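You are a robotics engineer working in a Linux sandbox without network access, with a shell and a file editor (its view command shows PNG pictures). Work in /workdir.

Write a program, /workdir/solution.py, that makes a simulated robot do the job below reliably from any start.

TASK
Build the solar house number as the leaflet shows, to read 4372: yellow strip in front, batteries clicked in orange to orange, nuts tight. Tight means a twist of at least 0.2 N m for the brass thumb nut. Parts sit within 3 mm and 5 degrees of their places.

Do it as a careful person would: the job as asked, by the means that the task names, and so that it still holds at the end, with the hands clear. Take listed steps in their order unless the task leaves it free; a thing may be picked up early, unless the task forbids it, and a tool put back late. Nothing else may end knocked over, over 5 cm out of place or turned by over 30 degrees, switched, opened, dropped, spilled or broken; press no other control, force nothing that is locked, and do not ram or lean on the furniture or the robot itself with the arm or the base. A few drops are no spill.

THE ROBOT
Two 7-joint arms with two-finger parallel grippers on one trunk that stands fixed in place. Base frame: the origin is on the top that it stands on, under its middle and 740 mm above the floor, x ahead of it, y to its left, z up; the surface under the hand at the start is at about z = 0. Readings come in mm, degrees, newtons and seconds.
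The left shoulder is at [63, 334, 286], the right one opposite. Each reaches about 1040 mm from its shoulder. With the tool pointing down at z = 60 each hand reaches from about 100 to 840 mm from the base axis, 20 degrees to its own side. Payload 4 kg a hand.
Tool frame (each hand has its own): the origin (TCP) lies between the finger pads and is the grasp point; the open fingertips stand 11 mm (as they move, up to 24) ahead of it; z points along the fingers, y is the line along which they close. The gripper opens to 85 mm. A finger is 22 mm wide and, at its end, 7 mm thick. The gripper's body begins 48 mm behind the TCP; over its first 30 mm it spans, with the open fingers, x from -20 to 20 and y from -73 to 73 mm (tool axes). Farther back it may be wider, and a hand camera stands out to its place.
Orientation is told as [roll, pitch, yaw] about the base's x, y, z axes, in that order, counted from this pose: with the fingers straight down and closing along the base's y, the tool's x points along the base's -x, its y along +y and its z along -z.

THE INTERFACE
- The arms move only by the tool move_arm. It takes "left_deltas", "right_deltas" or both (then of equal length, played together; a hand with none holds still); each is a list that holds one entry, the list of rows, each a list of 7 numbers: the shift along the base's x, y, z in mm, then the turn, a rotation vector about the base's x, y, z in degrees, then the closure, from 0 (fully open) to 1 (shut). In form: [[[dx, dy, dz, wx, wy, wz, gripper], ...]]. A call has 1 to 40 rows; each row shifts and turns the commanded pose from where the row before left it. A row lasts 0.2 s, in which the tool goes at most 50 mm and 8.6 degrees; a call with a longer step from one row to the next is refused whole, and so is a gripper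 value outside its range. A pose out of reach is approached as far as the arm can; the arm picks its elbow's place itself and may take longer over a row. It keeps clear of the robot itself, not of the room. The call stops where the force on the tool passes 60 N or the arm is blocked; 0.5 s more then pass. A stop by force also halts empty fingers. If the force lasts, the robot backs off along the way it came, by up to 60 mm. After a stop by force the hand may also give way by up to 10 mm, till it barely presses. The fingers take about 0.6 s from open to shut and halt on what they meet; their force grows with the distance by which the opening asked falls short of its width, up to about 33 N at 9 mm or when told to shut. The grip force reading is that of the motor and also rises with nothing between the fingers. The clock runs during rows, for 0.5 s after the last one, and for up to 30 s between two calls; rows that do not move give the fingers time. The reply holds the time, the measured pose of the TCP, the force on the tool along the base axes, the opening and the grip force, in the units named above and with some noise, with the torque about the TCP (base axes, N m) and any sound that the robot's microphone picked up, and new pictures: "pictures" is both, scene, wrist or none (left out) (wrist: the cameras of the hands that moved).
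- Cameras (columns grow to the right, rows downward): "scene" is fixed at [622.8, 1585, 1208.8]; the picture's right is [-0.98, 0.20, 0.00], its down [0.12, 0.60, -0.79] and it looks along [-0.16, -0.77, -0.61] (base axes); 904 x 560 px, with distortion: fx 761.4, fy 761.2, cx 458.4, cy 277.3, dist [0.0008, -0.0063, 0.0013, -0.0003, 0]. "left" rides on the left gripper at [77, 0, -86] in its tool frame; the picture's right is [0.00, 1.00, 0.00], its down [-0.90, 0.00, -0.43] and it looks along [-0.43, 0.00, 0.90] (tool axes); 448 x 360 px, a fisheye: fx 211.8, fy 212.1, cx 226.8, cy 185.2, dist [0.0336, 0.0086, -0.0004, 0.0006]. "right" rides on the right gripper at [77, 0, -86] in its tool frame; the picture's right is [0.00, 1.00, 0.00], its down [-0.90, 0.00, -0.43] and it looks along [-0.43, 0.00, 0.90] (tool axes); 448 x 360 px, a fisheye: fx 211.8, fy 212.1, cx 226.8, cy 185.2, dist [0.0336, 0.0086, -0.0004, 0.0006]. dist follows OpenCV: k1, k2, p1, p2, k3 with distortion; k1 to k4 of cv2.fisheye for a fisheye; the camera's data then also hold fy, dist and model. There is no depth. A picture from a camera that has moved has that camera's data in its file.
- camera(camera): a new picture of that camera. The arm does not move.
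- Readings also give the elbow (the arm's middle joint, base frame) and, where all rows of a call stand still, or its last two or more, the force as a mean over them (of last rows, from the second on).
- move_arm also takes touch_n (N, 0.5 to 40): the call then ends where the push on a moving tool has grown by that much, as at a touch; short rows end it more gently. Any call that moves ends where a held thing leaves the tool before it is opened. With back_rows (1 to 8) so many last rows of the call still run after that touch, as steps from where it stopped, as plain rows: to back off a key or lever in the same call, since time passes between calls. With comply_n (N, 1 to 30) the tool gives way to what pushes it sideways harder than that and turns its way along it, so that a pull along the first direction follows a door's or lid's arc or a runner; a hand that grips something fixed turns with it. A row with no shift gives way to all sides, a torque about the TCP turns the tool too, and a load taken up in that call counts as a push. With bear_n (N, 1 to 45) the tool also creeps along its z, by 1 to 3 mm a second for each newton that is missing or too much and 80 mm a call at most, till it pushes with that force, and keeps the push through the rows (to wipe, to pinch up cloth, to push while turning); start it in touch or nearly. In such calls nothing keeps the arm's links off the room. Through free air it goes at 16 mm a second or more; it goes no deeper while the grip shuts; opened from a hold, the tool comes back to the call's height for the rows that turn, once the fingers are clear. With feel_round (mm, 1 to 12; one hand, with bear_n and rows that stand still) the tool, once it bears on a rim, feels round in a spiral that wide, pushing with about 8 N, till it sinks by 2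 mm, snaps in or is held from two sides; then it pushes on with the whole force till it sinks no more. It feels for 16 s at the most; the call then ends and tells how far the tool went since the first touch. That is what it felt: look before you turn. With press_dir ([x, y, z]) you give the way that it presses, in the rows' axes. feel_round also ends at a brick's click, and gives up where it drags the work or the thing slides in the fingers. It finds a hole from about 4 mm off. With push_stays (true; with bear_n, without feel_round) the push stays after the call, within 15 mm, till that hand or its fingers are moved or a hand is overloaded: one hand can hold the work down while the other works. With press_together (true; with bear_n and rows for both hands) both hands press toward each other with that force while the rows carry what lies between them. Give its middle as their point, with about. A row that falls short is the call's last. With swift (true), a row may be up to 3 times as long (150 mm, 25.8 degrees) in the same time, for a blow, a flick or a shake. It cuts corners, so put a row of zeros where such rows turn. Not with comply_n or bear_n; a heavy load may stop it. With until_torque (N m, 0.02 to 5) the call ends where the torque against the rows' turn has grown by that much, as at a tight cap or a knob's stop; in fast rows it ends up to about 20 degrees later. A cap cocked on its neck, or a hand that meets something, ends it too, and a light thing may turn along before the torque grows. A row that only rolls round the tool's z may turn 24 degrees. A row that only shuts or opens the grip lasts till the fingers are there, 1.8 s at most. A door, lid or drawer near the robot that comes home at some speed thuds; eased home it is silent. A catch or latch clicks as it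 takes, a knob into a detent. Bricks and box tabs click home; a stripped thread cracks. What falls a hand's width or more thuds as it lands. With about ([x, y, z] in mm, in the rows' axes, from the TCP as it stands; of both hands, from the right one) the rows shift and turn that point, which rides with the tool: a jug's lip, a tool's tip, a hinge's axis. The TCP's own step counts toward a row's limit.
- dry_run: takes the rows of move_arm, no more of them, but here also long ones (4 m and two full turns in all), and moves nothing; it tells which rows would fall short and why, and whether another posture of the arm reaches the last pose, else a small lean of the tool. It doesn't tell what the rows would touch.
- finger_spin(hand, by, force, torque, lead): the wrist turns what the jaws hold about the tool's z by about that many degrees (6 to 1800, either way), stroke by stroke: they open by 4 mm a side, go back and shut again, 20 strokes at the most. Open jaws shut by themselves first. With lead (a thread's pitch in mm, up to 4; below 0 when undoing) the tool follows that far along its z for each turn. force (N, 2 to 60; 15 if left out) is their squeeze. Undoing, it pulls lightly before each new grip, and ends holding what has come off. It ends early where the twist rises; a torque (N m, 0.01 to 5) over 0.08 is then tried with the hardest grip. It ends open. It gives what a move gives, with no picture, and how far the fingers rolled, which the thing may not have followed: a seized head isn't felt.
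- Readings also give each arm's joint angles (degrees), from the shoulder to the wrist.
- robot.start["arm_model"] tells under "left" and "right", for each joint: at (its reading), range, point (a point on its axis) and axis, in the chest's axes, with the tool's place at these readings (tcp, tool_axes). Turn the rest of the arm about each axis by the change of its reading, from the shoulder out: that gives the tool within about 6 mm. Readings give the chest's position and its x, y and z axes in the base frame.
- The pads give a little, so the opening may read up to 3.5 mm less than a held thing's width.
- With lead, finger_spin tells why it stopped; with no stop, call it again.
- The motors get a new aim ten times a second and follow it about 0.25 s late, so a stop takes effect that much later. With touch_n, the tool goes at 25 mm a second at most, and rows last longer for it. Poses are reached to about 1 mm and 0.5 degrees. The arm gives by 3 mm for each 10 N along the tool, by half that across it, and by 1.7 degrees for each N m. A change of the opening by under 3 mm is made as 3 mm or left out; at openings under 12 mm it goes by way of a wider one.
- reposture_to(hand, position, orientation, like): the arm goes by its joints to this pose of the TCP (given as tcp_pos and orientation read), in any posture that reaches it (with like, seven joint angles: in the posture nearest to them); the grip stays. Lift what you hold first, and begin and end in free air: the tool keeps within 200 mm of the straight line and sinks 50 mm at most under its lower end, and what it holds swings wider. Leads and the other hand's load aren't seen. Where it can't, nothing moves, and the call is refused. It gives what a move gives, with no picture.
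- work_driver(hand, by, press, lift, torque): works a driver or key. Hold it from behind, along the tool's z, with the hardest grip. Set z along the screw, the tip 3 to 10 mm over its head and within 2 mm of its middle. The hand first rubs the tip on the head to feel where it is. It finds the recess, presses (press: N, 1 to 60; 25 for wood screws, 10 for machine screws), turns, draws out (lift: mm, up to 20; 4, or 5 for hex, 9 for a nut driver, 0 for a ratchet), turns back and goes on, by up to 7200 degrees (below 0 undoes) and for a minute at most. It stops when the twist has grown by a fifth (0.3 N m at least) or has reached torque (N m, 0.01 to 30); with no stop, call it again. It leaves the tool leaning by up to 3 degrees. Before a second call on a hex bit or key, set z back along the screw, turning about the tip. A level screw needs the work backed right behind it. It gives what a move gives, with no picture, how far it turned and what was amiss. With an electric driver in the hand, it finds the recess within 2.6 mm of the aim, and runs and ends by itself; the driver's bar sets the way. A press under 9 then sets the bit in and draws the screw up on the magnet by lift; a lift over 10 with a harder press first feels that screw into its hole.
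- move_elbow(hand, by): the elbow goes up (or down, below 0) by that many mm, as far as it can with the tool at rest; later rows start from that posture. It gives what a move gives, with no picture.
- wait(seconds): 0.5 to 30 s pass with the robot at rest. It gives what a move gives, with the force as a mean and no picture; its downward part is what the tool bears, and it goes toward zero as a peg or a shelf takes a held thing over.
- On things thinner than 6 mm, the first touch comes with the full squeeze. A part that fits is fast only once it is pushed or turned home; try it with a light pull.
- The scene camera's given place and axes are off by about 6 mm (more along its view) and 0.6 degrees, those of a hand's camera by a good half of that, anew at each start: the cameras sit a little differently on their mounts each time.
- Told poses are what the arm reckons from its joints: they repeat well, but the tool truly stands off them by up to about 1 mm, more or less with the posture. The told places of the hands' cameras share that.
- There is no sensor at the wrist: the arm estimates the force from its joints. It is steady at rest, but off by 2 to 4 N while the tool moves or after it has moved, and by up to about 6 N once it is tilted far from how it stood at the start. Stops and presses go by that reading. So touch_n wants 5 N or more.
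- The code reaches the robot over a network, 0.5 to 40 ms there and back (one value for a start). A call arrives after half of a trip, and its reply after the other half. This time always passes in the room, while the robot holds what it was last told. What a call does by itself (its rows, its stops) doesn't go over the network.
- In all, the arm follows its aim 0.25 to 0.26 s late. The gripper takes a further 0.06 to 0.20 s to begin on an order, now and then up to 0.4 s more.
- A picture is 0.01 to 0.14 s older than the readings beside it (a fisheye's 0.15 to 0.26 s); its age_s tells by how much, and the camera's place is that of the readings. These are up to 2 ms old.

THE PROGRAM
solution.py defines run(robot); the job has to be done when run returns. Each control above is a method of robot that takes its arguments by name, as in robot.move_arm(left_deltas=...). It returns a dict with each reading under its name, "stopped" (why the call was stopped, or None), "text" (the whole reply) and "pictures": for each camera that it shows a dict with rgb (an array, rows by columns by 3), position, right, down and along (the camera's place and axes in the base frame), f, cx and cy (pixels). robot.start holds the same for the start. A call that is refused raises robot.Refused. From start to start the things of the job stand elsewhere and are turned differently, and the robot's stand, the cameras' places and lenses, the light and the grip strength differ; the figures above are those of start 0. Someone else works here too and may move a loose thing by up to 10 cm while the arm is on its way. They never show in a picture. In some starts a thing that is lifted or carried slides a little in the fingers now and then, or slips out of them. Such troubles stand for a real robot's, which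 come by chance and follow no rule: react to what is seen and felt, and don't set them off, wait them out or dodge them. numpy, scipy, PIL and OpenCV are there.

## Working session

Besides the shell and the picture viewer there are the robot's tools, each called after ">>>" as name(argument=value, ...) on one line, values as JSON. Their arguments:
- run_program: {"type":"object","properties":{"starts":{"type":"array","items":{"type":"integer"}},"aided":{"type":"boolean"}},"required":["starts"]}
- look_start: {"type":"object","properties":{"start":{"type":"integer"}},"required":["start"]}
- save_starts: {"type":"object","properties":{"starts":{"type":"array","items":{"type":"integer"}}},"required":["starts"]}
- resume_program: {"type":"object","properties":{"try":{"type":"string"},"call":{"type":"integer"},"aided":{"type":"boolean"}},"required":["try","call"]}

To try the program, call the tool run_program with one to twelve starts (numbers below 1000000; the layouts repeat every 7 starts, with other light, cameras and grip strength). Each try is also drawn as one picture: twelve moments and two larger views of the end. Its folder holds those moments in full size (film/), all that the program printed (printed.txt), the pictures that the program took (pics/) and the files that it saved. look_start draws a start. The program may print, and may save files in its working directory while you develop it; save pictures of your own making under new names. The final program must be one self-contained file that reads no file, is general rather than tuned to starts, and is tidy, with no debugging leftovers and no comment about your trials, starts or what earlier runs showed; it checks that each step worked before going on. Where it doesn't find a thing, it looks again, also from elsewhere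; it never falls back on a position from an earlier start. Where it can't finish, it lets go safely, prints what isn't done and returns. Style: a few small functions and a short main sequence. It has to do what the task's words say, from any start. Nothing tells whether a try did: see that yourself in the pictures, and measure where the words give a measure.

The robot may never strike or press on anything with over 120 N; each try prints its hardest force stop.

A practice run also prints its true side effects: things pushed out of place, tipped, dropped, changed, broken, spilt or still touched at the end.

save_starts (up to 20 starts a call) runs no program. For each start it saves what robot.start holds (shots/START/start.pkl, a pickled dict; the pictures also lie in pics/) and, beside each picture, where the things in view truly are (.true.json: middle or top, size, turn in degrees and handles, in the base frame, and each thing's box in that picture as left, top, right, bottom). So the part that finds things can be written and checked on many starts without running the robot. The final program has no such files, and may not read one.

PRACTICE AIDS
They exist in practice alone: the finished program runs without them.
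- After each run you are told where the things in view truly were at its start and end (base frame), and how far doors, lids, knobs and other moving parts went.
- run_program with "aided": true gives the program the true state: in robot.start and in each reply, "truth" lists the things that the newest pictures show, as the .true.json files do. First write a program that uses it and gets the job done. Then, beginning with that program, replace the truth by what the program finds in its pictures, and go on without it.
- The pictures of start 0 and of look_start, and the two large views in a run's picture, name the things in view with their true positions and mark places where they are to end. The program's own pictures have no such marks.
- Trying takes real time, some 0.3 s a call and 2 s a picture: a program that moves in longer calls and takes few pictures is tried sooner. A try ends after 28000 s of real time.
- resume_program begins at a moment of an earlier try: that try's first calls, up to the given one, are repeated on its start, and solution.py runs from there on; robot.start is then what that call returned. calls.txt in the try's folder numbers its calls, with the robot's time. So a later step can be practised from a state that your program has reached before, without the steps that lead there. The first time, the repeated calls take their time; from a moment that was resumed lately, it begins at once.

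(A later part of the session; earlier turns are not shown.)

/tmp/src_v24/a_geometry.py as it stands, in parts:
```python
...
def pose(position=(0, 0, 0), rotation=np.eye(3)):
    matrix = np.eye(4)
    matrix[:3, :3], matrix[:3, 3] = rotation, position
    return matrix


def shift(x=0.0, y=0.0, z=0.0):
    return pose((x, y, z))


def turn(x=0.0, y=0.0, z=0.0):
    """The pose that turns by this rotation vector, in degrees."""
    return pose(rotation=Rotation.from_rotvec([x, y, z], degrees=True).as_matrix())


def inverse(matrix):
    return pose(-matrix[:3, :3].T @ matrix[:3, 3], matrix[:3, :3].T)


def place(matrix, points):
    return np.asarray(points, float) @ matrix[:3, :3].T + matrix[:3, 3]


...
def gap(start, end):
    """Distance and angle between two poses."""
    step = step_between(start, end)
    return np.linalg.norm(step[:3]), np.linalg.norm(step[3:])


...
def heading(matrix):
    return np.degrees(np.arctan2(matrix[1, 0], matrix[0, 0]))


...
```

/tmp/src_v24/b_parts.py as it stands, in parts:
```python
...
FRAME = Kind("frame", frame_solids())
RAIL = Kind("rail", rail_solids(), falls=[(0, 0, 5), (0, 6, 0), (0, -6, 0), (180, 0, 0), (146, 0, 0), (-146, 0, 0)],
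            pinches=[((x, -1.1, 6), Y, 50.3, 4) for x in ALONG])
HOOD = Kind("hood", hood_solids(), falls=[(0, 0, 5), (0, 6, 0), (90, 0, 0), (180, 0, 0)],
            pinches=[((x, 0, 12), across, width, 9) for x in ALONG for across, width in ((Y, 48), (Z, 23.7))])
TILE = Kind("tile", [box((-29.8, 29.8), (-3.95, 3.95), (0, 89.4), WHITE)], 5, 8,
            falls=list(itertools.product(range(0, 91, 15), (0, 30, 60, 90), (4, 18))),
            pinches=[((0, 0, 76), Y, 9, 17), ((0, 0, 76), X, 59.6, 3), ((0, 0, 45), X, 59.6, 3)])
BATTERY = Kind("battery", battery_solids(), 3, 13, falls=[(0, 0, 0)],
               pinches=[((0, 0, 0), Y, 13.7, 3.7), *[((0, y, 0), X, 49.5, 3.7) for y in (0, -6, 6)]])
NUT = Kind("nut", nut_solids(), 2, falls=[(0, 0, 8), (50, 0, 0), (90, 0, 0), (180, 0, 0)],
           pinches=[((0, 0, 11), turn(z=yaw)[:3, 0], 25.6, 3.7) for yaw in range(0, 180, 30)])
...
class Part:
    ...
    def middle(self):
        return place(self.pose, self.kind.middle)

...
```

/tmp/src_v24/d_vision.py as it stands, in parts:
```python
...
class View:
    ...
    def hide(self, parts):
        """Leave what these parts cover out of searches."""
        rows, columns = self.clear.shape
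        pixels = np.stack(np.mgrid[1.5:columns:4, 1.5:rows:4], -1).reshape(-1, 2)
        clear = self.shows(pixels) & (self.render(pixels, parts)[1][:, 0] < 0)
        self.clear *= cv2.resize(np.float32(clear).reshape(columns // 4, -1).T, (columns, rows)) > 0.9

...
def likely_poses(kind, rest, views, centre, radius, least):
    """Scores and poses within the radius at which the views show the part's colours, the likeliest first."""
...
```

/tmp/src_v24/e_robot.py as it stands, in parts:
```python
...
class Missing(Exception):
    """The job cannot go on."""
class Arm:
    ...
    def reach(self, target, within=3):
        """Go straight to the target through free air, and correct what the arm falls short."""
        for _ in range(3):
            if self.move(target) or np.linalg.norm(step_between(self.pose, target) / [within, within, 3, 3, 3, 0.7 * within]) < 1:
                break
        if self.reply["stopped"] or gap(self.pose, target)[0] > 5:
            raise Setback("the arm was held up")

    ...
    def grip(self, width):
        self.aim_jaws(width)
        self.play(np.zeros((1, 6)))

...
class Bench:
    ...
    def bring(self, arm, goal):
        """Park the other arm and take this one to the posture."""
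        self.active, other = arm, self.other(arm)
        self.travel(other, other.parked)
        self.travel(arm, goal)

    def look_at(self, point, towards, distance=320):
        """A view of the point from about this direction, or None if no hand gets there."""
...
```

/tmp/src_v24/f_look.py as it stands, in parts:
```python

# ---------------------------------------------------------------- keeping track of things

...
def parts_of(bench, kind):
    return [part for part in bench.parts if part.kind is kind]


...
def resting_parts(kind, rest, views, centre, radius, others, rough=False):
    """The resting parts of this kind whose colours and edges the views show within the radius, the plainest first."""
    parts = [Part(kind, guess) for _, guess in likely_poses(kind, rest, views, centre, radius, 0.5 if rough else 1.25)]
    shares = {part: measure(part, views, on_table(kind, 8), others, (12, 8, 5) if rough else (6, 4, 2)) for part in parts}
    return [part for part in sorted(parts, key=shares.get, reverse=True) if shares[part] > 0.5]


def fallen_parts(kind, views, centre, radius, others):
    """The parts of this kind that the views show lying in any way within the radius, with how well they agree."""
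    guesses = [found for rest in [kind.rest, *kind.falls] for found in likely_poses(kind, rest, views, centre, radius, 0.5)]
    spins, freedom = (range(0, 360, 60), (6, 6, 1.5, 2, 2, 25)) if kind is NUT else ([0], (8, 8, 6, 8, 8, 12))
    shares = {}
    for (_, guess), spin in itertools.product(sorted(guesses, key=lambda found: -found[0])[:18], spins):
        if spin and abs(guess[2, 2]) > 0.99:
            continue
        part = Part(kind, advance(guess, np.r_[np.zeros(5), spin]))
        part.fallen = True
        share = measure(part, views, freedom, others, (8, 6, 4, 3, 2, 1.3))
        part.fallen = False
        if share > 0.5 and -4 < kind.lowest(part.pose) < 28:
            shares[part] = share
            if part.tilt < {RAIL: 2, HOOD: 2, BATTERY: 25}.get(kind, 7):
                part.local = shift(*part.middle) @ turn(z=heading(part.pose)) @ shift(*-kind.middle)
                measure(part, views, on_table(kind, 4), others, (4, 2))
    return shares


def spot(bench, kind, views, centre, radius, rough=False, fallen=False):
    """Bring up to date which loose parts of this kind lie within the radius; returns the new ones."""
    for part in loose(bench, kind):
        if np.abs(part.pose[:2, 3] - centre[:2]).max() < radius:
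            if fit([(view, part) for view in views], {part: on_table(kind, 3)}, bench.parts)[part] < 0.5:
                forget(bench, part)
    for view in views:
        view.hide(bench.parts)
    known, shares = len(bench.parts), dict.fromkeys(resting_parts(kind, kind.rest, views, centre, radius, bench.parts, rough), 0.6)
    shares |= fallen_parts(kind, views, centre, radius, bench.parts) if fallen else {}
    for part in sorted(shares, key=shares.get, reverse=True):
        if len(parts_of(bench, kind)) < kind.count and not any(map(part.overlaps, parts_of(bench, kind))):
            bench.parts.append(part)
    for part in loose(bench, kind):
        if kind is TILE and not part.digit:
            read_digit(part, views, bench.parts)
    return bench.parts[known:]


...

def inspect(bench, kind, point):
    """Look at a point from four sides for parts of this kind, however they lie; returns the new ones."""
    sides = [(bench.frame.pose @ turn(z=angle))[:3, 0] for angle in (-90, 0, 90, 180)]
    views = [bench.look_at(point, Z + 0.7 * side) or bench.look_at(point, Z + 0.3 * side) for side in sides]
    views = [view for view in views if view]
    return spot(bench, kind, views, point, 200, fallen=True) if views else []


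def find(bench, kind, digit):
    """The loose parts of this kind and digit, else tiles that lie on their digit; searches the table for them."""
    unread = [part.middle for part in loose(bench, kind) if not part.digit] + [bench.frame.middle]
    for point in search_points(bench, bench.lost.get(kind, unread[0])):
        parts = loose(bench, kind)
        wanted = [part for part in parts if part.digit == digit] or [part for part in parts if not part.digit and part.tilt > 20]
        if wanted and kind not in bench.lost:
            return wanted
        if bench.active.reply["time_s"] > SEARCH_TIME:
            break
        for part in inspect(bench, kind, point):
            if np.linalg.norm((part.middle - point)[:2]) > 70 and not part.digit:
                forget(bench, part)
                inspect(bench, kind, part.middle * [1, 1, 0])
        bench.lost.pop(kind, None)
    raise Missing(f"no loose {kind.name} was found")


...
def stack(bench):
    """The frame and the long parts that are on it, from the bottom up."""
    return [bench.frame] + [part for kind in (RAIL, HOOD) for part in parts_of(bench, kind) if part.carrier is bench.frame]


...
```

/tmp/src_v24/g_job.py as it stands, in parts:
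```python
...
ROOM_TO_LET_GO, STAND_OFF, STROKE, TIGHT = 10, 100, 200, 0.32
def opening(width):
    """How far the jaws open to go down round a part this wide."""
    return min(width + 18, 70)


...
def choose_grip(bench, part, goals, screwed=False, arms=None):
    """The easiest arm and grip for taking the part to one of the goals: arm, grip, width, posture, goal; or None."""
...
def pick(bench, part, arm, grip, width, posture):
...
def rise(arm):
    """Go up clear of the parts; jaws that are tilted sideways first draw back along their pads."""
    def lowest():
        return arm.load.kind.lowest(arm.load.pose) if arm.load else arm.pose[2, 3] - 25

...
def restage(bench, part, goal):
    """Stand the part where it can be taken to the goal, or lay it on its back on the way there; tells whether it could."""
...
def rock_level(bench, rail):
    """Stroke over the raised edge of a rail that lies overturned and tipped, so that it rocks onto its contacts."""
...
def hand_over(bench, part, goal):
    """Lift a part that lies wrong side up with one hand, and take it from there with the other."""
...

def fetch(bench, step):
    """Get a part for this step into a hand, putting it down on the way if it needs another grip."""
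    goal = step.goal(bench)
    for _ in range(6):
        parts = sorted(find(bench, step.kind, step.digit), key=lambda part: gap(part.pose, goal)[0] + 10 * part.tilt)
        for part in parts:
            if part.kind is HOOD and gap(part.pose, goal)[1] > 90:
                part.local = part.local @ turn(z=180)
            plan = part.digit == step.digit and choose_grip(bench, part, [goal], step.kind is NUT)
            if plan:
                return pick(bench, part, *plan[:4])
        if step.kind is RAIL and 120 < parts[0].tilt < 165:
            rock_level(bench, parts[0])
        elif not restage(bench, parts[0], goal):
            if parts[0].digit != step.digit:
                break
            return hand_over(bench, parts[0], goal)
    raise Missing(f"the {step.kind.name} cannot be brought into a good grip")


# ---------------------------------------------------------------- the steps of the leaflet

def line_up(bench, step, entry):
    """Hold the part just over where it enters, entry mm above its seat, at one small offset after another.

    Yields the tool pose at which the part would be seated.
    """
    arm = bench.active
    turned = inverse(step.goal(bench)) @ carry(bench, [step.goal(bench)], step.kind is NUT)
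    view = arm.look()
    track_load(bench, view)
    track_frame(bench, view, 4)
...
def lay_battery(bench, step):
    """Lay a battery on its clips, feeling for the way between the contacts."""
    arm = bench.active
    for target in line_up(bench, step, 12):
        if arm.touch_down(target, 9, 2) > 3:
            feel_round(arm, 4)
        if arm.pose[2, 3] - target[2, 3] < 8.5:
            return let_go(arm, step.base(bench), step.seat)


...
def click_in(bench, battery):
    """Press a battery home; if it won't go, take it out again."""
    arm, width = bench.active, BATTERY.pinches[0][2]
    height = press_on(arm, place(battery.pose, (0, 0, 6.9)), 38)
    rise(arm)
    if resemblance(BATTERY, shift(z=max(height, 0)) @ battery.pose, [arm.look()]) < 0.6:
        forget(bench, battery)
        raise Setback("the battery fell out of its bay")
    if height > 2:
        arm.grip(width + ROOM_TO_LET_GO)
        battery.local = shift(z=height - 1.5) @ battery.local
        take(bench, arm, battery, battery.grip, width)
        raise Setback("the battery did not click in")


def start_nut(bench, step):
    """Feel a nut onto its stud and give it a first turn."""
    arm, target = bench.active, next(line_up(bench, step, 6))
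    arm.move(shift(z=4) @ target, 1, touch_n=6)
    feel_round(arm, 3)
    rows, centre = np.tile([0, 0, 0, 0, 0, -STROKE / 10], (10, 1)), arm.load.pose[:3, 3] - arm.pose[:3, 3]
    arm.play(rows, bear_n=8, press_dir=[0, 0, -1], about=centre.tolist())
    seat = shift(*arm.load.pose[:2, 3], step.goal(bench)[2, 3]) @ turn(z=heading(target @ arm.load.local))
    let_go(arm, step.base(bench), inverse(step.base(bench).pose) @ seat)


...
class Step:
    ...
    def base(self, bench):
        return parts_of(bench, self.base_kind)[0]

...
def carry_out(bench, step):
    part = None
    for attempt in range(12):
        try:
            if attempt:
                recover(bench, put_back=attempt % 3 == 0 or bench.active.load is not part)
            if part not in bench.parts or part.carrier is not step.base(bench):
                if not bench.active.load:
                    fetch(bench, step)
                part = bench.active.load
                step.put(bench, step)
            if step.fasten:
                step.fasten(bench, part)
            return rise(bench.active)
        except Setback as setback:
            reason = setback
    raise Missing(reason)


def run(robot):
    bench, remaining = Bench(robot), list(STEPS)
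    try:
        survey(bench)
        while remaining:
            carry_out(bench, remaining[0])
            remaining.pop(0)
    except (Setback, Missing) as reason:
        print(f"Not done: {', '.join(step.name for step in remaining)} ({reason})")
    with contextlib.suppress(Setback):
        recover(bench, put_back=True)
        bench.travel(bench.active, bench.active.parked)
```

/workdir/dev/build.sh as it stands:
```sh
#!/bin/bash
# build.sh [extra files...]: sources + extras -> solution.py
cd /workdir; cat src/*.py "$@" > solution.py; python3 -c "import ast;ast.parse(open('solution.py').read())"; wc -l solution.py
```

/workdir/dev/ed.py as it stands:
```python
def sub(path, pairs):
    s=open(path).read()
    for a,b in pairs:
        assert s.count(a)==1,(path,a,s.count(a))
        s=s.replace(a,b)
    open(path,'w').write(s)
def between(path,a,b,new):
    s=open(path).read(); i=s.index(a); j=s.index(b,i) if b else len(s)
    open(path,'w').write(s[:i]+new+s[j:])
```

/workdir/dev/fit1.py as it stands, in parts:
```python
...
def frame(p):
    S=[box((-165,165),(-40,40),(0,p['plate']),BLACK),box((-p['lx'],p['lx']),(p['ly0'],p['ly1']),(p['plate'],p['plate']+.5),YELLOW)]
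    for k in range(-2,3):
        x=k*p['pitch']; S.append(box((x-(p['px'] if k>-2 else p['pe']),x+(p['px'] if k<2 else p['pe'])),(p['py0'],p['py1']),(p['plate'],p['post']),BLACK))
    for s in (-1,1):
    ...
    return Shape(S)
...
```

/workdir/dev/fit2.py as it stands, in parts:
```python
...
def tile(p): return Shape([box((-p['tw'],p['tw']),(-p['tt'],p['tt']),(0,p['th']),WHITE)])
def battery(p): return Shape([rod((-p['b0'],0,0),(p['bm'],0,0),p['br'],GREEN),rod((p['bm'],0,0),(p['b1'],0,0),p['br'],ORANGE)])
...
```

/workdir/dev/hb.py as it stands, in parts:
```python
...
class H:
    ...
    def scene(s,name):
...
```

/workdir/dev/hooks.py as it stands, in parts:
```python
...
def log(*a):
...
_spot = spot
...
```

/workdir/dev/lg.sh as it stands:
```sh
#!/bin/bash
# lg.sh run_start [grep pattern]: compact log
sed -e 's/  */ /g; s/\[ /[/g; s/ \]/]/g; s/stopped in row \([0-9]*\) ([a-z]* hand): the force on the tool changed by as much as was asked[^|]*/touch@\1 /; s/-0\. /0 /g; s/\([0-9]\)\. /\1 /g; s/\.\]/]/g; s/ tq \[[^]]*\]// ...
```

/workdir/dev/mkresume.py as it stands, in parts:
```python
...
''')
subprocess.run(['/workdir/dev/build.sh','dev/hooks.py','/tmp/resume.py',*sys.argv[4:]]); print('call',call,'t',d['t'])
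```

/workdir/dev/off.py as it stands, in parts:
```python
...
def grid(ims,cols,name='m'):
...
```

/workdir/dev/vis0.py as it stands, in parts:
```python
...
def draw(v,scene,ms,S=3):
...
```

```bash
cd /workdir; cat > /tmp/e.py <<'E'
import sys; sys.path.insert(0,'/workdir/dev'); from ed import *
sub('/workdir/src/g_job.py',[
("""        if arm.pose[2, 3] - target[2, 3] < 8.5:
""","""        if gap(arm.pose, target)[0] < 9:
"""),
("""(0, 0, 6.9)), 38)
    rise(arm)
""","""(0, 0, 6.9)), 38)
    arm.grip(opening(width))
    rise(arm)
"""),
("""        arm.grip(width + ROOM_TO_LET_GO)
        battery.local""","""        battery.local"""),
("np.tile([0, 0, 0, 0, 0, -STROKE / 10], (10, 1))","np.tile([0, 0, 0, 0, 0, -STROKE / 25], (25, 1))"),
("        except Setback as setback:\n            reason = setback","        except (Setback, bench.active.robot.Refused) as setback:\n            reason = setback"),
("    except (Setback, Missing) as reason:","    except (Setback, Missing, robot.Refused) as reason:"),
("    with contextlib.suppress(Setback):\n        recover","    with contextlib.suppress(Setback, robot.Refused):\n        recover"),
])
E
python3 /tmp/e.py; diff -r src /tmp/src_v24; cat dev/mkresume.py
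```

```text
diff -r src/g_job.py /tmp/src_v24/g_job.py
317c317
<         if gap(arm.pose, target)[0] < 9:
---
>         if arm.pose[2, 3] - target[2, 3] < 8.5:
337d336
<     arm.grip(opening(width))
342a342
>         arm.grip(width + ROOM_TO_LET_GO)
353c353
<     rows, centre = np.tile([0, 0, 0, 0, 0, -STROKE / 25], (25, 1)), arm.load.pose[:3, 3] - arm.pose[:3, 3]
---
>     rows, centre = np.tile([0, 0, 0, 0, 0, -STROKE / 10], (10, 1)), arm.load.pose[:3, 3] - arm.pose[:3, 3]
436c436
<         except (Setback, bench.active.robot.Refused) as setback:
---
>         except Setback as setback:
448c448
<     except (Setback, Missing, robot.Refused) as reason:
---
>     except (Setback, Missing) as reason:
450c450
<     with contextlib.suppress(Setback, robot.Refused):
---
>     with contextlib.suppress(Setback):
"""mkresume.py RUN_startS VIEW FIRST_STEP [extra.py]: solution.py that goes on from that view of an earlier try; prints the call number."""
import sys,pickle,glob,base64,subprocess
run,n,first=sys.argv[1],int(sys.argv[2]),sys.argv[3]
V={int(f[-7:-4]):pickle.load(open(f,'rb')) for f in sorted(glob.glob(f'/workdir/runs/{run}/v*.pkl'))}
d=V[n]; mounts={v['hand']:v['mount'].tolist() for k,v in sorted(V.items(),key=lambda kv:-abs(kv[0]-n)) if k>8}
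state=[(k,l.tolist(),c) for k,l,c,_ in d['state']]
call=[l.split()[0] for l in open(f'/workdir/runs/{run}/calls.txt') if l[0].isdigit() and abs(float(l.split()[1])-d['t'])<.06]
open('/tmp/resume.py','w').write(f'''
def restore(robot):
    b=Bench(robot); K={{k.name:k for k in (FRAME,RAIL,HOOD,TILE,BATTERY,NUT,LEAFLET,STAND,WALL)}}; S={state!r}; M={mounts!r}
    b.parts=P=[Part(K[k],np.array(l)) for k,l,c in S]; A=dict(zip(HANDS,b.arms)); b.active=A[{d['hand']!r}]; b.floor=ABOVE_PARTS
    for p,(k,l,c) in zip(P,S):
        if isinstance(c,str): p.carrier=A[c]; A[c].load=p; A[c].closure=1.0
        elif c is not None: p.carrier=P[c]
    b.frame=parts_of(b,FRAME)[0]; b.bare=[Part(p.kind,p.pose) for p in P if p.carrier is None and p.kind in (RAIL,HOOD)] or [Part(RAIL,b.frame.pose@shift(0,-140))]
    for a in b.arms:
        if a.hand in M: a.camera.local=np.array(M[a.hand])
        if not a.load: a.closure=float(np.clip(1-a.width/85,0,1))
        choose_parking(a,parts_of(b,WALL)[0])
    return b
def run(robot):
    pics=robot.start.get('pictures') or {{}}
    for h in HANDS:
        if h not in pics: pics[h]=robot.camera(camera=h)['pictures'][h]
    robot.start['pictures']=pics
    for k,v in {dict((k,pickle.load(open('/workdir/shots/0/start.pkl','rb'))[k]) for k in ('arm_model','chest position'))!r}.items(): robot.start.setdefault(k,v)
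    b=restore(robot); names=[s.name for s in STEPS]; i=names.index({first!r})
    try:
        for s in STEPS[i:i+globals().get('NSTEPS',99)]:
            held=b.active.load
            if held and held.kind is s.kind:
                def fetch_none(*a): pass
            carry_out(b,s)
    except Missing as e: print('MISSING',s.name,e)
    recover(b,True)
''')
subprocess.run(['/workdir/dev/build.sh','dev/hooks.py','/tmp/resume.py',*sys.argv[4:]]); print('call',call,'t',d['t'])
```

```bash
cd /workdir; python3 dev/mkresume.py 030_start48 39 "battery 1"
```

```text
1695 solution.py
call ['163'] t 320.2
```

>>> resume_program(try="030_start48", call=163, aided=true)

```text
start 48: the program ran to its end; ended at 1073 s after 311 calls; force stops 0; side effects: none; picture: runs/031_start48/film.png
truly, at the start (base frame, mm): house number frame middle [340.0, 304.0, 65.0], turned -95.0 degrees; number four tile middle [257.0, 584.0, 53.0], turned -89.0 degrees; number three tile middle [148.0, 544.0, 53.0], turned -89.0 degrees; number seven tile middle [255.0, 664.0, 53.0], turned -89.0 degrees; number two tile middle [144.0, 700.0, 53.0], turned -89.0 degrees; lamp rail middle [195.0, 316.0, 11.0], turned -73.0 degrees; solar panel hood middle [379.0, -105.0, 12.0], turned -79.0 degrees; solar light battery middle [113.0, 73.0, 13.0], turned 9.0 degrees; solar light battery middle [120.0, 32.0, 13.0], turned -171.0 degrees; solar light battery middle [126.0, -10.0, 13.0], turned 9.0 degrees; brass thumb nut middle [262.0, -87.0, 8.0], turned -66.0 degrees; brass thumb nut middle [150.0, -129.0, 8.0], turned -104.0 degrees; leaflet middle [619.0, 450.0, 133.0], turned -82.0 degrees; cell rest middle [120.0, 32.0, 4.0], turned -81.0 degrees; grooved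 tile rack middle [202.0, 623.0, 11.0], turned -89.0 degrees; number five tile middle [146.0, 622.0, 53.0], turned -89.0 degrees
truly, at the end (base frame, mm): house number frame middle [340.0, 304.0, 65.0], turned -95.0 degrees; number four tile middle [348.0, 405.0, 59.0], turned -94.0 degrees; number three tile middle [342.0, 338.0, 59.0], turned -95.0 degrees; number seven tile middle [336.0, 270.0, 59.0], turned -95.0 degrees; lamp rail middle [338.0, 305.0, 117.0], turned -95.0 degrees; solar panel hood middle [379.0, -105.0, 12.0], turned -79.0 degrees; solar light battery middle [345.0, 371.0, 124.0], turned -95.0 degrees; brass thumb nut middle [262.0, -87.0, 8.0], turned -66.0 degrees; brass thumb nut middle [150.0, -129.0, 8.0], turned -104.0 degrees; number five tile middle [146.0, 622.0, 53.0], turned -89.0 degrees; grooved tile rack middle [202.0, 623.0, 11.0], turned -89.0 degrees
MISSING battery 3 no loose battery was found
```

```bash
cd /workdir; dev/lg.sh 031_start48 . 230 | grep -v -E "route|truth" | head -60
```

```text
[0 t320] ===== battery 1
[1 t321] fit v1 battery 0.92 d[-0.1 0 0 0 0 -0] err [1.2 0 0.1] yaw -0.2 tilt 2
[1 t321] fit v1 frame 0.88 d[0.2 1 0 0 0 0.2] err [-1.1 0.4 -0.5] yaw 0.6 tilt 0 ; rail 0.95 d[1 -0.3 -0.1 0 0 0] err [-0.2 1.1 -0.1] yaw 0.7 tilt 0
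[4 t324] fit v2 battery 0.75 d[0 0.1 0 0 0 -0] err [0.9 -0.1 0.6] yaw -0.2 tilt 2
[4 t324] fit v2 frame 0.66 d[-0.1 0.1 0 0 0 -0.2] err [-1.3 0.3 -0.5] yaw 0.4 tilt 0 ; rail 0.97 d[0 0.1 0 0 0 -0.1] err [-0.3 1.1 -0.1] yaw 0.4 tilt 0
[8 t329] reply right [345.3 365 151.9] f [0.1, -0.4, 1.9] w 13.6 | touch@9 | 
[9 t331] reply right [345.3 365.1 151.5] f [0.1, -0.1, 1.8] w 13.6 | touch@6 | 
[9 t331] touch 9 height 4.82 aside before [-0.18 -0.5] after [0.32 -0.1] f [0.1 -0.1 1.8]
[10 t337] reply right [344.6 363.8 147.3] f [-1.2, 1.2, 2.7] w 13.6 | stopped in row 3 (right hand): it sank and bears again, or is held from two sides; the commanded pose is now t | the right tool went since the first touch: [-0.
[15 t344] reply right [345.5 372.1 156.8] f [-2.3, -1.3, 0.6] w 0.0 | touch@18 | 
[15 t344] touch 38 height -0.34 aside before [-0.1 0.22] after [0.1 1.32] f [-2.3 -1.3 0.6]
[19 t348] ===== battery 2
[19 t348] pick battery left lean 10 [68 9 0 120 -12 54 -70]
[28 t372] fit v4 battery 0.91 d[-0.2 0.3 0 0 0 -0.1] err [0.8 0 0] yaw 0.1 tilt 0
[30 t374] fit v5 battery 0.63 d[0.1 0.1 0 0 0 -0.3] err [0.7 -0.1 0] yaw -0.2 tilt 0
[36 t385] fit v6 battery 0.89 d[-0.4 -0.1 0 0 0 -0] err [0.4 0.1 -0.2] yaw 0.4 tilt 1
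[36 t385] fit v6 frame 0.57 d[-0.8 -0.8 0 0 0 -0.1] err [-0.4 -0.4 -0.5] yaw 0.4 tilt 0 ; rail 0.98 d[0.1 0.1 -0.1 0 0 0] err [0.6 0.5 -0.1] yaw 0.4 tilt 0
[39 t388] fit v7 battery 0.75 d[0 0.1 0 0 0 -0] err [0.5 0.2 0.5] yaw 0.4 tilt 0
[39 t388] fit v7 frame nan d[0 0 0 0 0 -0] err [-0.4 -0.4 -0.5] yaw 0.3 tilt 0 ; rail 0.98 d[0 0 0.1 0 0 0] err [0.6 0.5 -0] yaw 0.4 tilt 0
[41 t391] reply left [339.7 304.4 151] f [0.6, 2.5, -0.5] w 13.6 | touch@8 | 
[42 t392] reply left [339.3 304.7 150.9] f [-1.1, 2.1, 0.8] w 13.6 | touch@4 | 
[42 t392] touch 9 height 5.19 aside before [0 0.12] after [-0.3 -0.38] f [-1.1 2.1 0.8]
[43 t401] reply left [338.5 306.3 149.9] f [0.0, 0.3, 0.0] w 13.6 | stopped in row 3 (left hand): it sank and bears again, or is held from two sides; the commanded pose is now th | the left tool went since the first touch: [-1.0, 
[48 t407] reply left [339.7 298.3 156.3] f [-0.1, 4.3, 2.7] w 0.0 | touch@12 | heard: snap
[48 t407] touch 38 height -0.32 aside before [0.33 -0.27] after [1.03 0.33] f [-0.1 4.3 2.7]
[52 t410] ===== battery 3
[52 t410] pick battery left lean 0 [79 13 0 114 0 53 -88]
[56 t417] fit v9 battery 0.78 d[-0.2 0.8 0 0 0 -0.6] err [1 0.7 0] yaw -0.7 tilt 0
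[58 t419] fit v10 battery 0.63 d[-0.1 -0.1 0 0 0 -0.1] err [0.8 0.6 0] yaw -0.8 tilt 0
[65 t435] fit v11 battery 0.84 d[1.6 0.1 0 0 -0.1 -0] err [2.1 0 3] yaw 0.4 tilt 5
[65 t435] SLID [1.6 0.1 0 0 -0.1 -0] err [2.1 0 3] yaw 0.4 tilt 5
[65 t435] fit v11 frame 0.55 d[0.4 0.9 0 0 0 -0.2] err [-1.4 -0.1 -0.5] yaw 0.1 tilt 0 ; rail 0.93 d[-0.5 -0.7 -0.1 0 0 -0.1] err [0 1.1 -0.2] yaw 0.1 tilt 0
[68 t438] fit v12 battery 0.80 d[0 0 0 0 0 -0] err [2.4 -0.1 2.9] yaw -0.1 tilt 5
[68 t438] fit v12 frame 0.81 d[0 -0.8 0 0 0 0.2] err [-0.6 -0.1 -0.5] yaw 0.3 tilt 0 ; rail 0.96 d[-0.8 -0.2 0 0 0 -0.1] err [0 0.9 -0.2] yaw 0.2 tilt 0
[72 t442] reply left [334.9 237.7 162] f [-1.4, -2.0, 11.4] w 0.0 | touch@5 | 
[72 t442] SETBACK the battery slipped out of the fingers
[95 t494] spot battery [13, 14, 15, 16] [] cpu 6
[113 t544] spot battery [17, 18, 19, 20] [] cpu 3
[127 t579] spot battery [21, 22, 23, 24] [([335.0, 462.0, 7.0], 176, 0, None, 'new')] cpu 6
[136 t603] spot battery [25, 26, 27, 28] [] cpu 5
[146 t629] spot battery [29, 30, 31, 32] [] cpu 5
[157 t658] spot battery [33, 34, 35, 36] [] cpu 4
[167 t682] spot battery [37, 38, 39, 40] [] cpu 5
[177 t707] spot battery [41, 42, 43, 44] [] cpu 4
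[192 t744] spot battery [45, 46, 47, 48] [] cpu 5
[214 t820] spot battery [49, 50, 51, 52] [] cpu 5
[228 t854] spot battery [53, 54, 55, 56] [] cpu 2
[241 t883] spot battery [57, 58, 59, 60] [] cpu 4
[255 t920] spot battery [61, 62, 63, 64] [] cpu 3
[273 t980] spot battery [65, 66, 67, 68] [] cpu 6
[288 t1018] spot battery [69, 70, 71, 72] [] cpu 2
[299 t1046] spot battery [73, 74, 75, 76] [] cpu 1
[309 t1069] spot battery [77, 78, 79, 80] [] cpu 2
```

View /workdir/runs/031_start48/film.png

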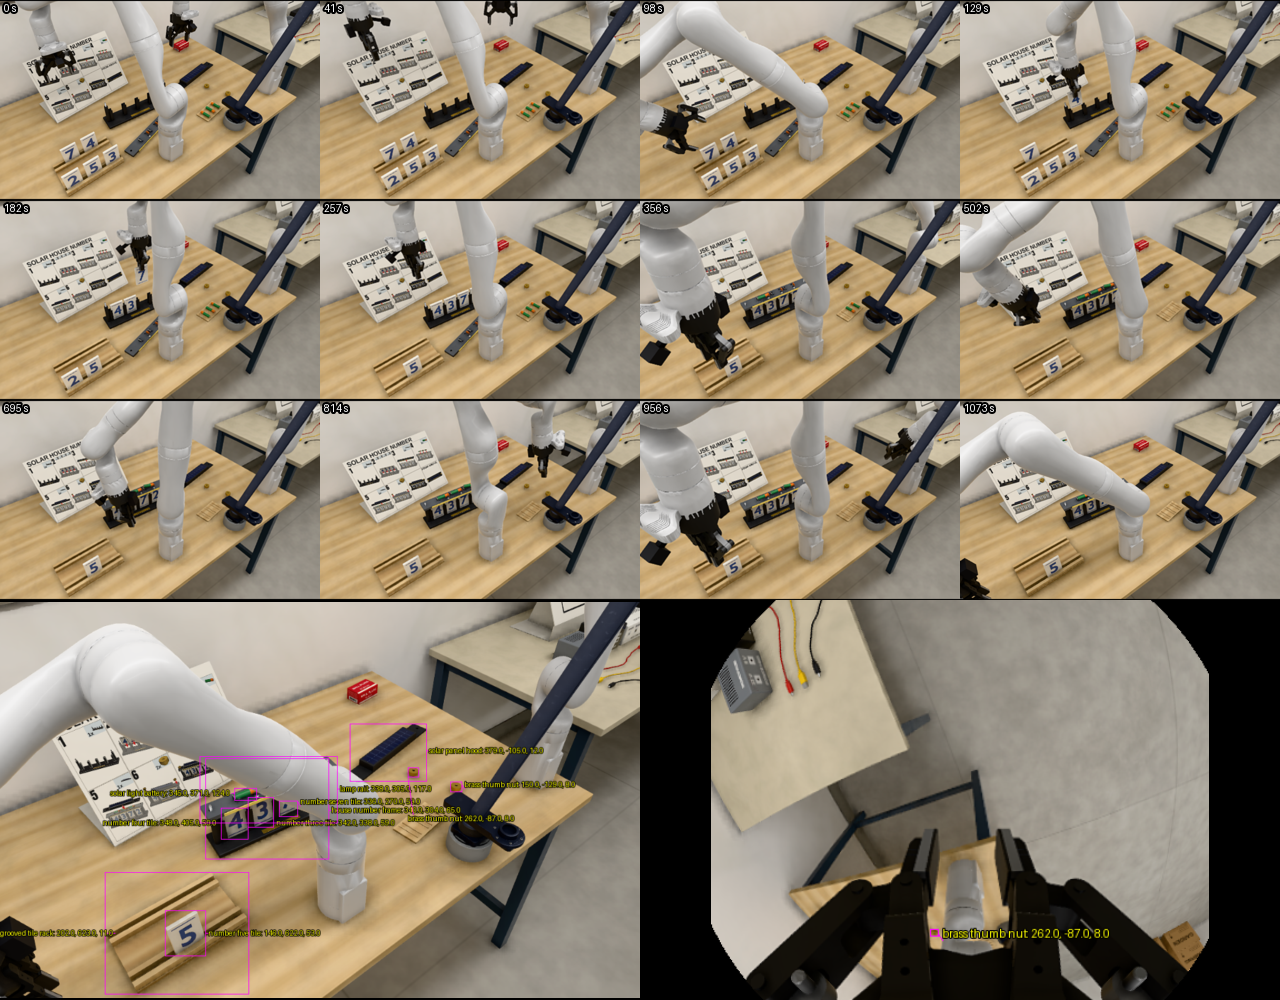

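```bash
cd /workdir; cp -r src /tmp/src_v25; cat > /tmp/e.py <<'E'
import sys; sys.path.insert(0,'/workdir/dev'); from ed import *
sub('/workdir/src/f_look.py',[
('''def fallen_parts(kind, views, centre, radius, others):
    """The parts of this kind that the views show lying in any way within the radius, with how well they agree."""
    guesses = [found for rest in [kind.rest, *kind.falls] for found in likely_poses(kind, rest, views, centre, radius, 0.5)]
''','''def fallen_parts(kind, views, centre, radius, others, level=0):
    """The parts of this kind that the views show lying in any way at this level, with how well they agree."""
    rests = [shift(z=level) @ rest for rest in [kind.rest, *kind.falls]]
    guesses = [found for rest in rests for found in likely_poses(kind, rest, views, centre, radius, 0.5)]
'''),
("-4 < kind.lowest(part.pose) < 28","-4 < kind.lowest(part.pose) - level < 28"),
('''def spot(bench, kind, views, centre, radius, rough=False, fallen=False):
    """Bring up to date which loose parts of this kind lie within the radius; returns the new ones."""
''','''def over_frame(bench, point, margin):
    return (np.abs(place(inverse(bench.frame.pose), point)) < FRAME.shape.bounds[1] + margin)[:2].all()


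def perched_parts(bench, kind, views, centre, level):
    """The parts of this kind that have dropped onto what is built up to this level, with how well they agree."""
    if not over_frame(bench, centre, 40):
        return {}
    for view in views:
        view.hide([part for part in bench.parts if part not in stack(bench)])
    shares = fallen_parts(kind, views, centre, 100, bench.parts, level)
    return {part: share for part, share in shares.items() if over_frame(bench, part.middle, 0)}


def spot(bench, kind, views, centre, radius, rough=False, level=None):
    """Bring up to date which loose parts of this kind lie within the radius; returns the new ones.

    Given the level at which they are fitted, it also looks for fallen ones, there and on the table.
    """
'''),
('''    for view in views:
        view.hide(bench.parts)
    known, shares = len(bench.parts), dict.fromkeys(resting_parts(kind, kind.rest, views, centre, radius, bench.parts, rough), 0.6)
    shares |= fallen_parts(kind, views, centre, radius, bench.parts) if fallen else {}
''','''    known, shares = len(bench.parts), perched_parts(bench, kind, views, centre, level) if level else {}
    for view in views:
        view.hide(bench.parts)
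    shares |= dict.fromkeys(resting_parts(kind, kind.rest, views, centre, radius, bench.parts, rough), 0.6)
    shares |= fallen_parts(kind, views, centre, radius, bench.parts) if level else {}
'''),
("def inspect(bench, kind, point):","def inspect(bench, kind, point, level):"),
("point, 200, fallen=True)","point, 200, level=level)"),
("def find(bench, kind, digit):","def find(bench, kind, digit, level):"),
("for part in inspect(bench, kind, point):","for part in inspect(bench, kind, point, level):"),
("inspect(bench, kind, part.middle * [1, 1, 0])","inspect(bench, kind, part.middle * [1, 1, 0], level)"),
])
between('/workdir/src/g_job.py','def fetch(','# -------','''def fetch(bench, step):
    """Get a part for this step into a hand, putting it down on the way if it needs another grip; returns the part.

    One that has dropped into its seat is left there, with a hand above it.
    """
    goal = step.goal(bench)
    for _ in range(6):
        parts = find(bench, step.kind, step.digit, step.kind.lowest(goal))
        parts.sort(key=lambda part: gap(part.pose, goal)[0] + 10 * part.tilt)
        for part in parts:
            if part.kind is HOOD and gap(part.pose, goal)[1] > 90:
                part.local = part.local @ turn(z=180)
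            plan = part.digit == step.digit and choose_grip(bench, part, [goal], step.kind is NUT)
            if plan and np.less(gap(part.pose, goal), (5, 8)).all():
                bench.bring(plan[0], plan[3])
                part.carrier, part.local, part.grip = step.base(bench), step.seat, plan[1]
                return part
            if plan:
                pick(bench, part, *plan[:4])
                return part
        if step.kind is RAIL and 120 < parts[0].tilt < 165:
            rock_level(bench, parts[0])
        elif not restage(bench, parts[0], goal):
            if parts[0].digit != step.digit:
                break
            hand_over(bench, parts[0], goal)
            return parts[0]
    raise Missing(f"the {step.kind.name} cannot be brought into a good grip")


''')
sub('/workdir/src/g_job.py',[
('''                if not bench.active.load:
                    fetch(bench, step)
                part = bench.active.load
                step.put(bench, step)
''','''                part = bench.active.load or fetch(bench, step)
            if bench.active.load:
                step.put(bench, step)
''')])
sub('/workdir/dev/hooks.py',[
("def spot(bench, kind, views, centre, radius, rough=False, fallen=False):\n    t = time.process_time(); r = _spot(bench, kind, views, centre, radius, rough, fallen)","def spot(bench, kind, views, centre, radius, rough=False, level=None):\n    fallen = level; t = time.process_time(); r = _spot(bench, kind, views, centre, radius, rough, level)")])
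E
cat dev/ed.py; python3 /tmp/e.py; diff /tmp/src_v25/g_job.py src/g_job.py
cat > dev/t_top.py <<'E'
"""t_top.py RUN FIRSTVIEW KIND LEVEL X Y: offline spot on four saved views."""
import sys; sys.path.insert(0,'/workdir/dev'); from refit import *
class B: pass
def test(run,n,kind,level,xy=None,show=False,count=4):
    V=[]
    for k in range(n,n+count): v,P=scene(run,k); V.append(v)
    b=B(); b.parts=P; b.lost={}; b.frame=parts_of(b,FRAME)[0]; t=time.process_time()
    c=np.r_[xy,0] if xy is not None else b.frame.middle*[1,1,0]
    r=perched_parts(b,kind,V,c,level)
    print(run,n,[(p.middle.round(1).tolist(),round(heading(p.pose)),round(p.tilt),round(s,2)) for p,s in r.items()],'cpu %.0f'%(time.process_time()-t))
    print('  truth',[(t['centre'],t['yaw'],t['tilt']) for t in V[-1].d['truth'] or [] if kind.name in t['name']])
    if show: grid([draw(v,list(r),2) for v in V],2)
if __name__=='__main__': test(sys.argv[1],int(sys.argv[2]),KINDS[sys.argv[3]],float(sys.argv[4]),[float(a) for a in sys.argv[5:7]] or None,True)
E
OMP_NUM_THREADS=1 python3 dev/t_top.py 031_start48 13 battery 117 335 238
```

```text
def sub(path, pairs):
    s=open(path).read()
    for a,b in pairs:
        assert s.count(a)==1,(path,a,s.count(a))
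        s=s.replace(a,b)
    open(path,'w').write(s)
def between(path,a,b,new):
    s=open(path).read(); i=s.index(a); j=s.index(b,i) if b else len(s)
    open(path,'w').write(s[:i]+new+s[j:])
243c243,246
<     """Get a part for this step into a hand, putting it down on the way if it needs another grip."""
---
>     """Get a part for this step into a hand, putting it down on the way if it needs another grip; returns the part.
> 
>     One that has dropped into its seat is left there, with a hand above it.
>     """
246c249,250
<         parts = sorted(find(bench, step.kind, step.digit), key=lambda part: gap(part.pose, goal)[0] + 10 * part.tilt)
---
>         parts = find(bench, step.kind, step.digit, step.kind.lowest(goal))
>         parts.sort(key=lambda part: gap(part.pose, goal)[0] + 10 * part.tilt)
250a255,258
>             if plan and np.less(gap(part.pose, goal), (5, 8)).all():
>                 bench.bring(plan[0], plan[3])
>                 part.carrier, part.local, part.grip = step.base(bench), step.seat, plan[1]
>                 return part
252c260,261
<                 return pick(bench, part, *plan[:4])
---
>                 pick(bench, part, *plan[:4])
>                 return part
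258c267,268
<             return hand_over(bench, parts[0], goal)
---
>             hand_over(bench, parts[0], goal)
>             return parts[0]
429,431c439,440
<                 if not bench.active.load:
<                     fetch(bench, step)
<                 part = bench.active.load
---
>                 part = bench.active.load or fetch(bench, step)
>             if bench.active.load:
031_start48 13 [([333.6, 237.9, 129.3], -94, 0, np.float64(0.61))] cpu 5
  truth [([345.0, 371.0, 124.0], -95.0, 0), ([339.0, 305.0, 124.0], -96.0, 0), ([334.0, 239.0, 129.0], -94.0, 13)]
```

View /workdir/v/m.png

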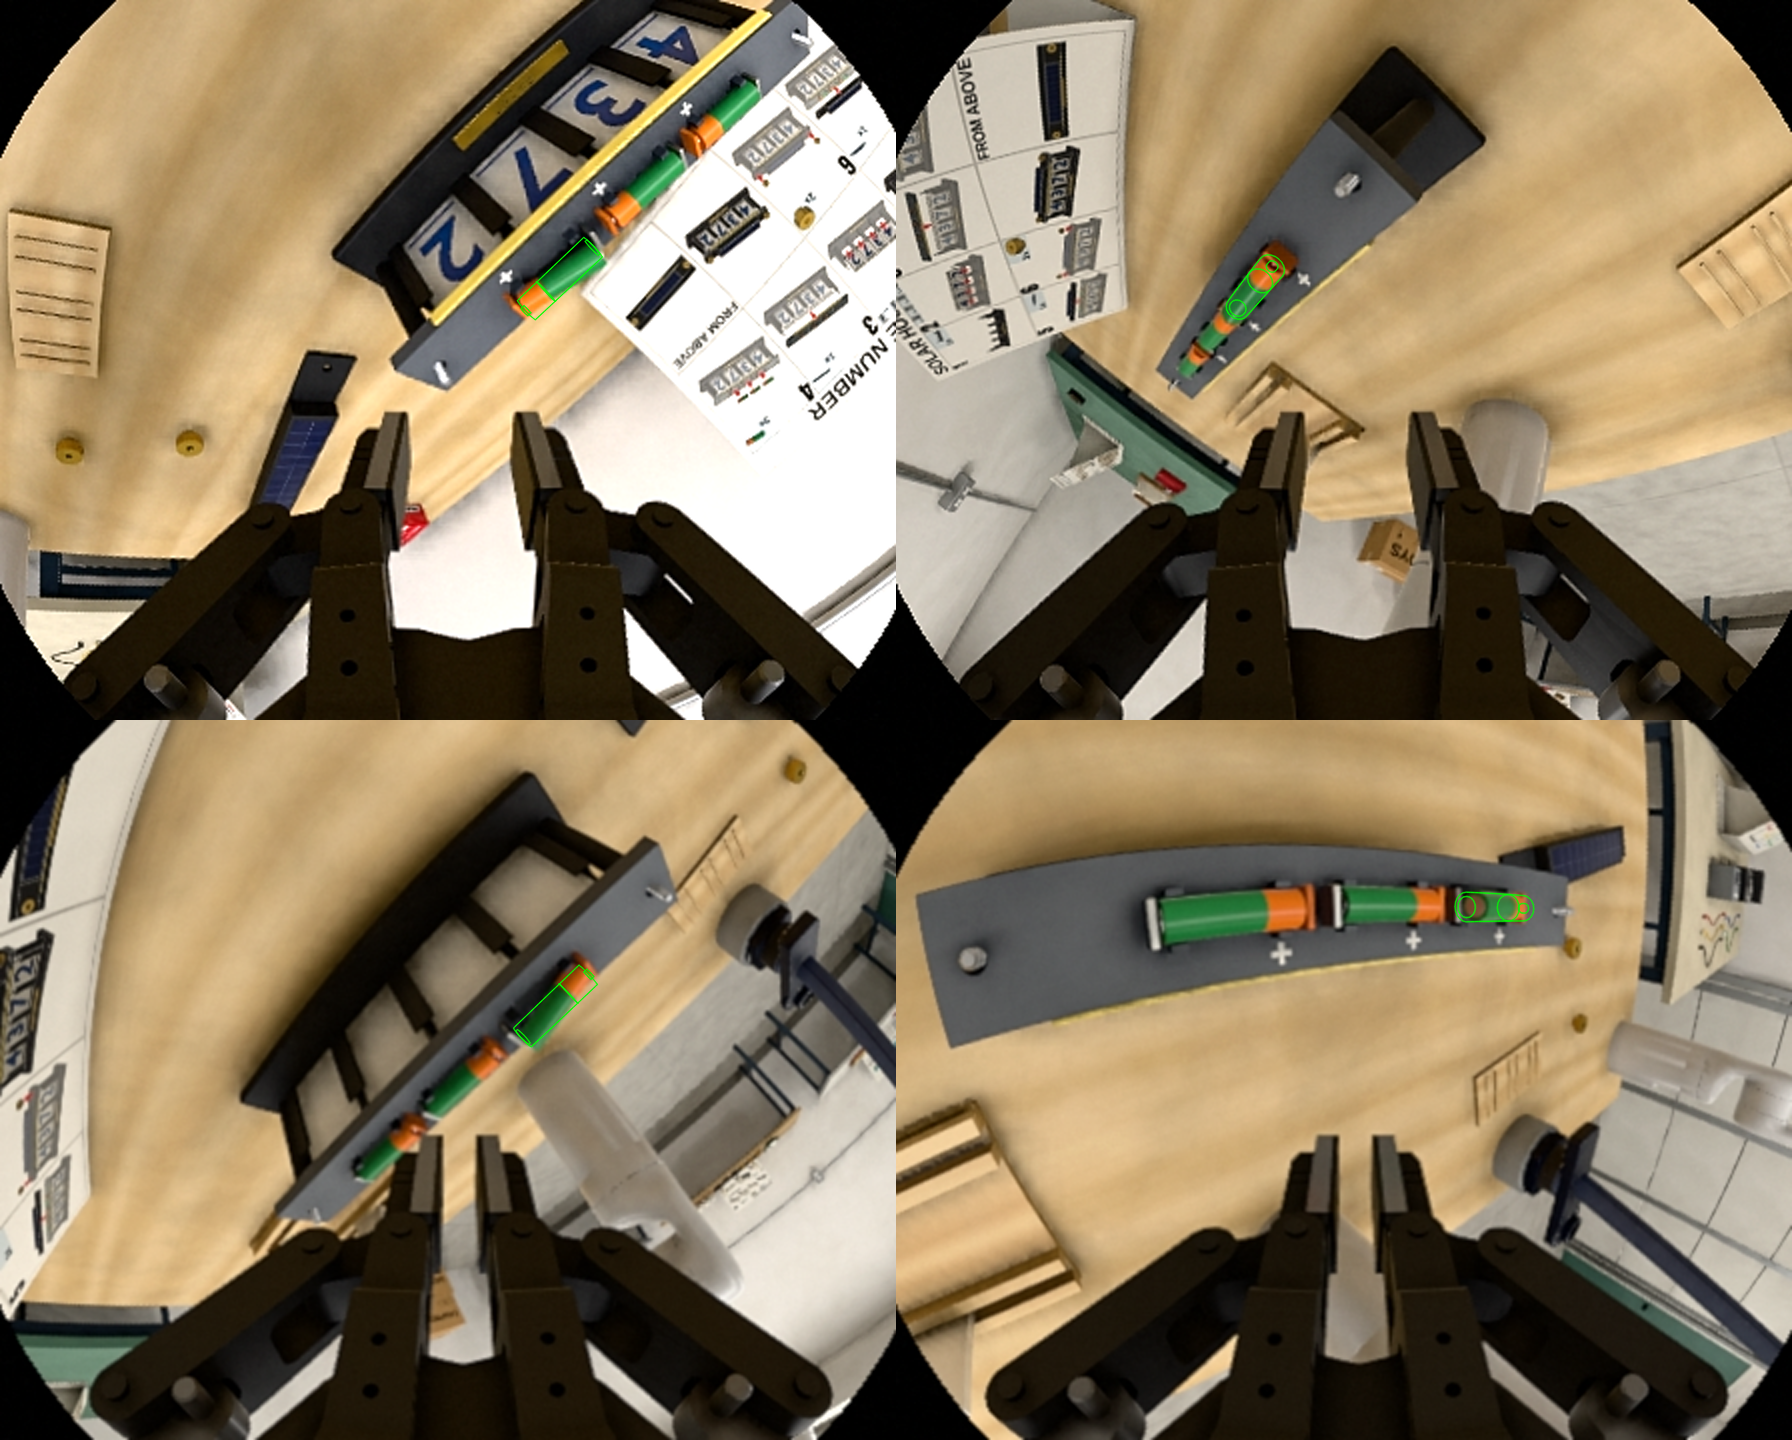

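```bash
cd /workdir; cat > /tmp/e.py <<'E'
import sys; sys.path.insert(0,'/workdir/dev'); from ed import *
sub('/workdir/src/f_look.py',[
('''            if part.tilt < {RAIL: 2, HOOD: 2, BATTERY: 25}.get(kind, 7):
''','''            if kind is BATTERY:  # it looks the same however it has rolled
                part.local = shift(*part.middle) @ turn(z=heading(part.pose)) @ turn(y=-np.degrees(np.arcsin(part.pose[2, 0])))
            if part.tilt < (2 if kind in (RAIL, HOOD) else 7):
'''),
('''    views = [bench.look_at(point, Z + 0.7 * side) or bench.look_at(point, Z + 0.3 * side) for side in sides]
''','''    aim = point + over_frame(bench, point, 40) * level * Z
    views = [bench.look_at(aim, Z + 0.7 * side) or bench.look_at(aim, Z + 0.3 * side) for side in sides]
''')])
E
python3 /tmp/e.py; cat > /tmp/a.py <<'E'
import sys; sys.path.insert(0,'/workdir/dev'); from t_top import *
test('031_start48',13,BATTERY,117,(335,238))
test('030_start48',61,BATTERY,117,(330,350))
test('030_start48',42,BATTERY,117,(346,371))
test('030_start55',38,BATTERY,117,(346,371))
test('024_start41',38,BATTERY,117,(346,371))
for run,n in (('030_start44',69),('030_start49',60),('030_start51',64),('024_start37',68)):
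    test(run,n,NUT,123); test(run,n,BATTERY,117); test(run,n,TILE,14)
test('031_start48',13,HOOD,117); test('031_start48',13,NUT,123)
E
OMP_NUM_THREADS=1 python3 /tmp/a.py 2>&1 | grep -v "truth \[\]"
```

```text
031_start48 13 [([333.9, 238.5, 129.3], -94, 13, np.float64(0.61))] cpu 7
  truth [([345.0, 371.0, 124.0], -95.0, 0), ([339.0, 305.0, 124.0], -96.0, 0), ([334.0, 239.0, 129.0], -94.0, 13)]
030_start48 61 [([324.0, 362.4, 124.0], -95, 0, np.float64(0.75))] cpu 7
030_start48 42 [([343.8, 368.4, 123.4], -94, 0, np.float64(0.65)), ([343.7, 368.4, 123.5], -94, 0, np.float64(0.68))] cpu 6
030_start55 38 [([346.2, 368.8, 124.1], -93, 0, np.float64(0.66)), ([346.2, 368.8, 124.1], -93, 0, np.float64(0.67))] cpu 6
024_start41 38 [([345.5, 370.3, 128.6], -93, 13, np.float64(0.64)), ([345.5, 370.2, 128.6], -93, 13, np.float64(0.65))] cpu 7
030_start44 69 [] cpu 16
030_start44 69 [] cpu 6
030_start44 69 [] cpu 6
030_start49 60 [] cpu 12
030_start49 60 [] cpu 7
030_start49 60 [] cpu 6
030_start51 64 [] cpu 18
030_start51 64 [] cpu 6
030_start51 64 [] cpu 7
024_start37 68 [] cpu 17
024_start37 68 [] cpu 7
024_start37 68 [] cpu 7
031_start48 13 [] cpu 5
  truth [([379.0, -105.0, 12.0], -79.0, 0)]
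031_start48 13 [] cpu 16
  truth [([262.0, -87.0, 8.0], -66.0, 0), ([150.0, -129.0, 8.0], -104.0, 0)]
```

```bash
cd /workdir; sed -i 's/np.less(gap(part.pose, goal), (5, 8))/np.less(gap(part.pose, goal), (7, 8))/' src/g_job.py; cat > dev/x6.py <<'E'

# ---- rig: drop parts over their seats
_line_up = line_up
DROPS = {'tile 3': (0, 0), 'rail': (0, 0), 'battery 1': (0, 0), 'battery 2': (3, 0), 'hood': (3, 0), 'nut 1': (0, 0)}
def line_up(bench, step, entry):
    arm = bench.active
    for target in _line_up(bench, step, entry):
        if step.name in DROPS:
            off = bench.frame.pose[:3, :3] @ np.r_[DROPS.pop(step.name), 3]
            arm.reach(shift(*off) @ arm.pose); load, arm.load = arm.load, None; log('X3 drop', step.name)
            arm.grip(arm.width + 8); arm.reach(shift(z=50) @ arm.pose); arm.load = load; arm.grip(0)
        yield target
E
dev/build.sh dev/hooks.py dev/x6.py
```

```text
1710 solution.py
```

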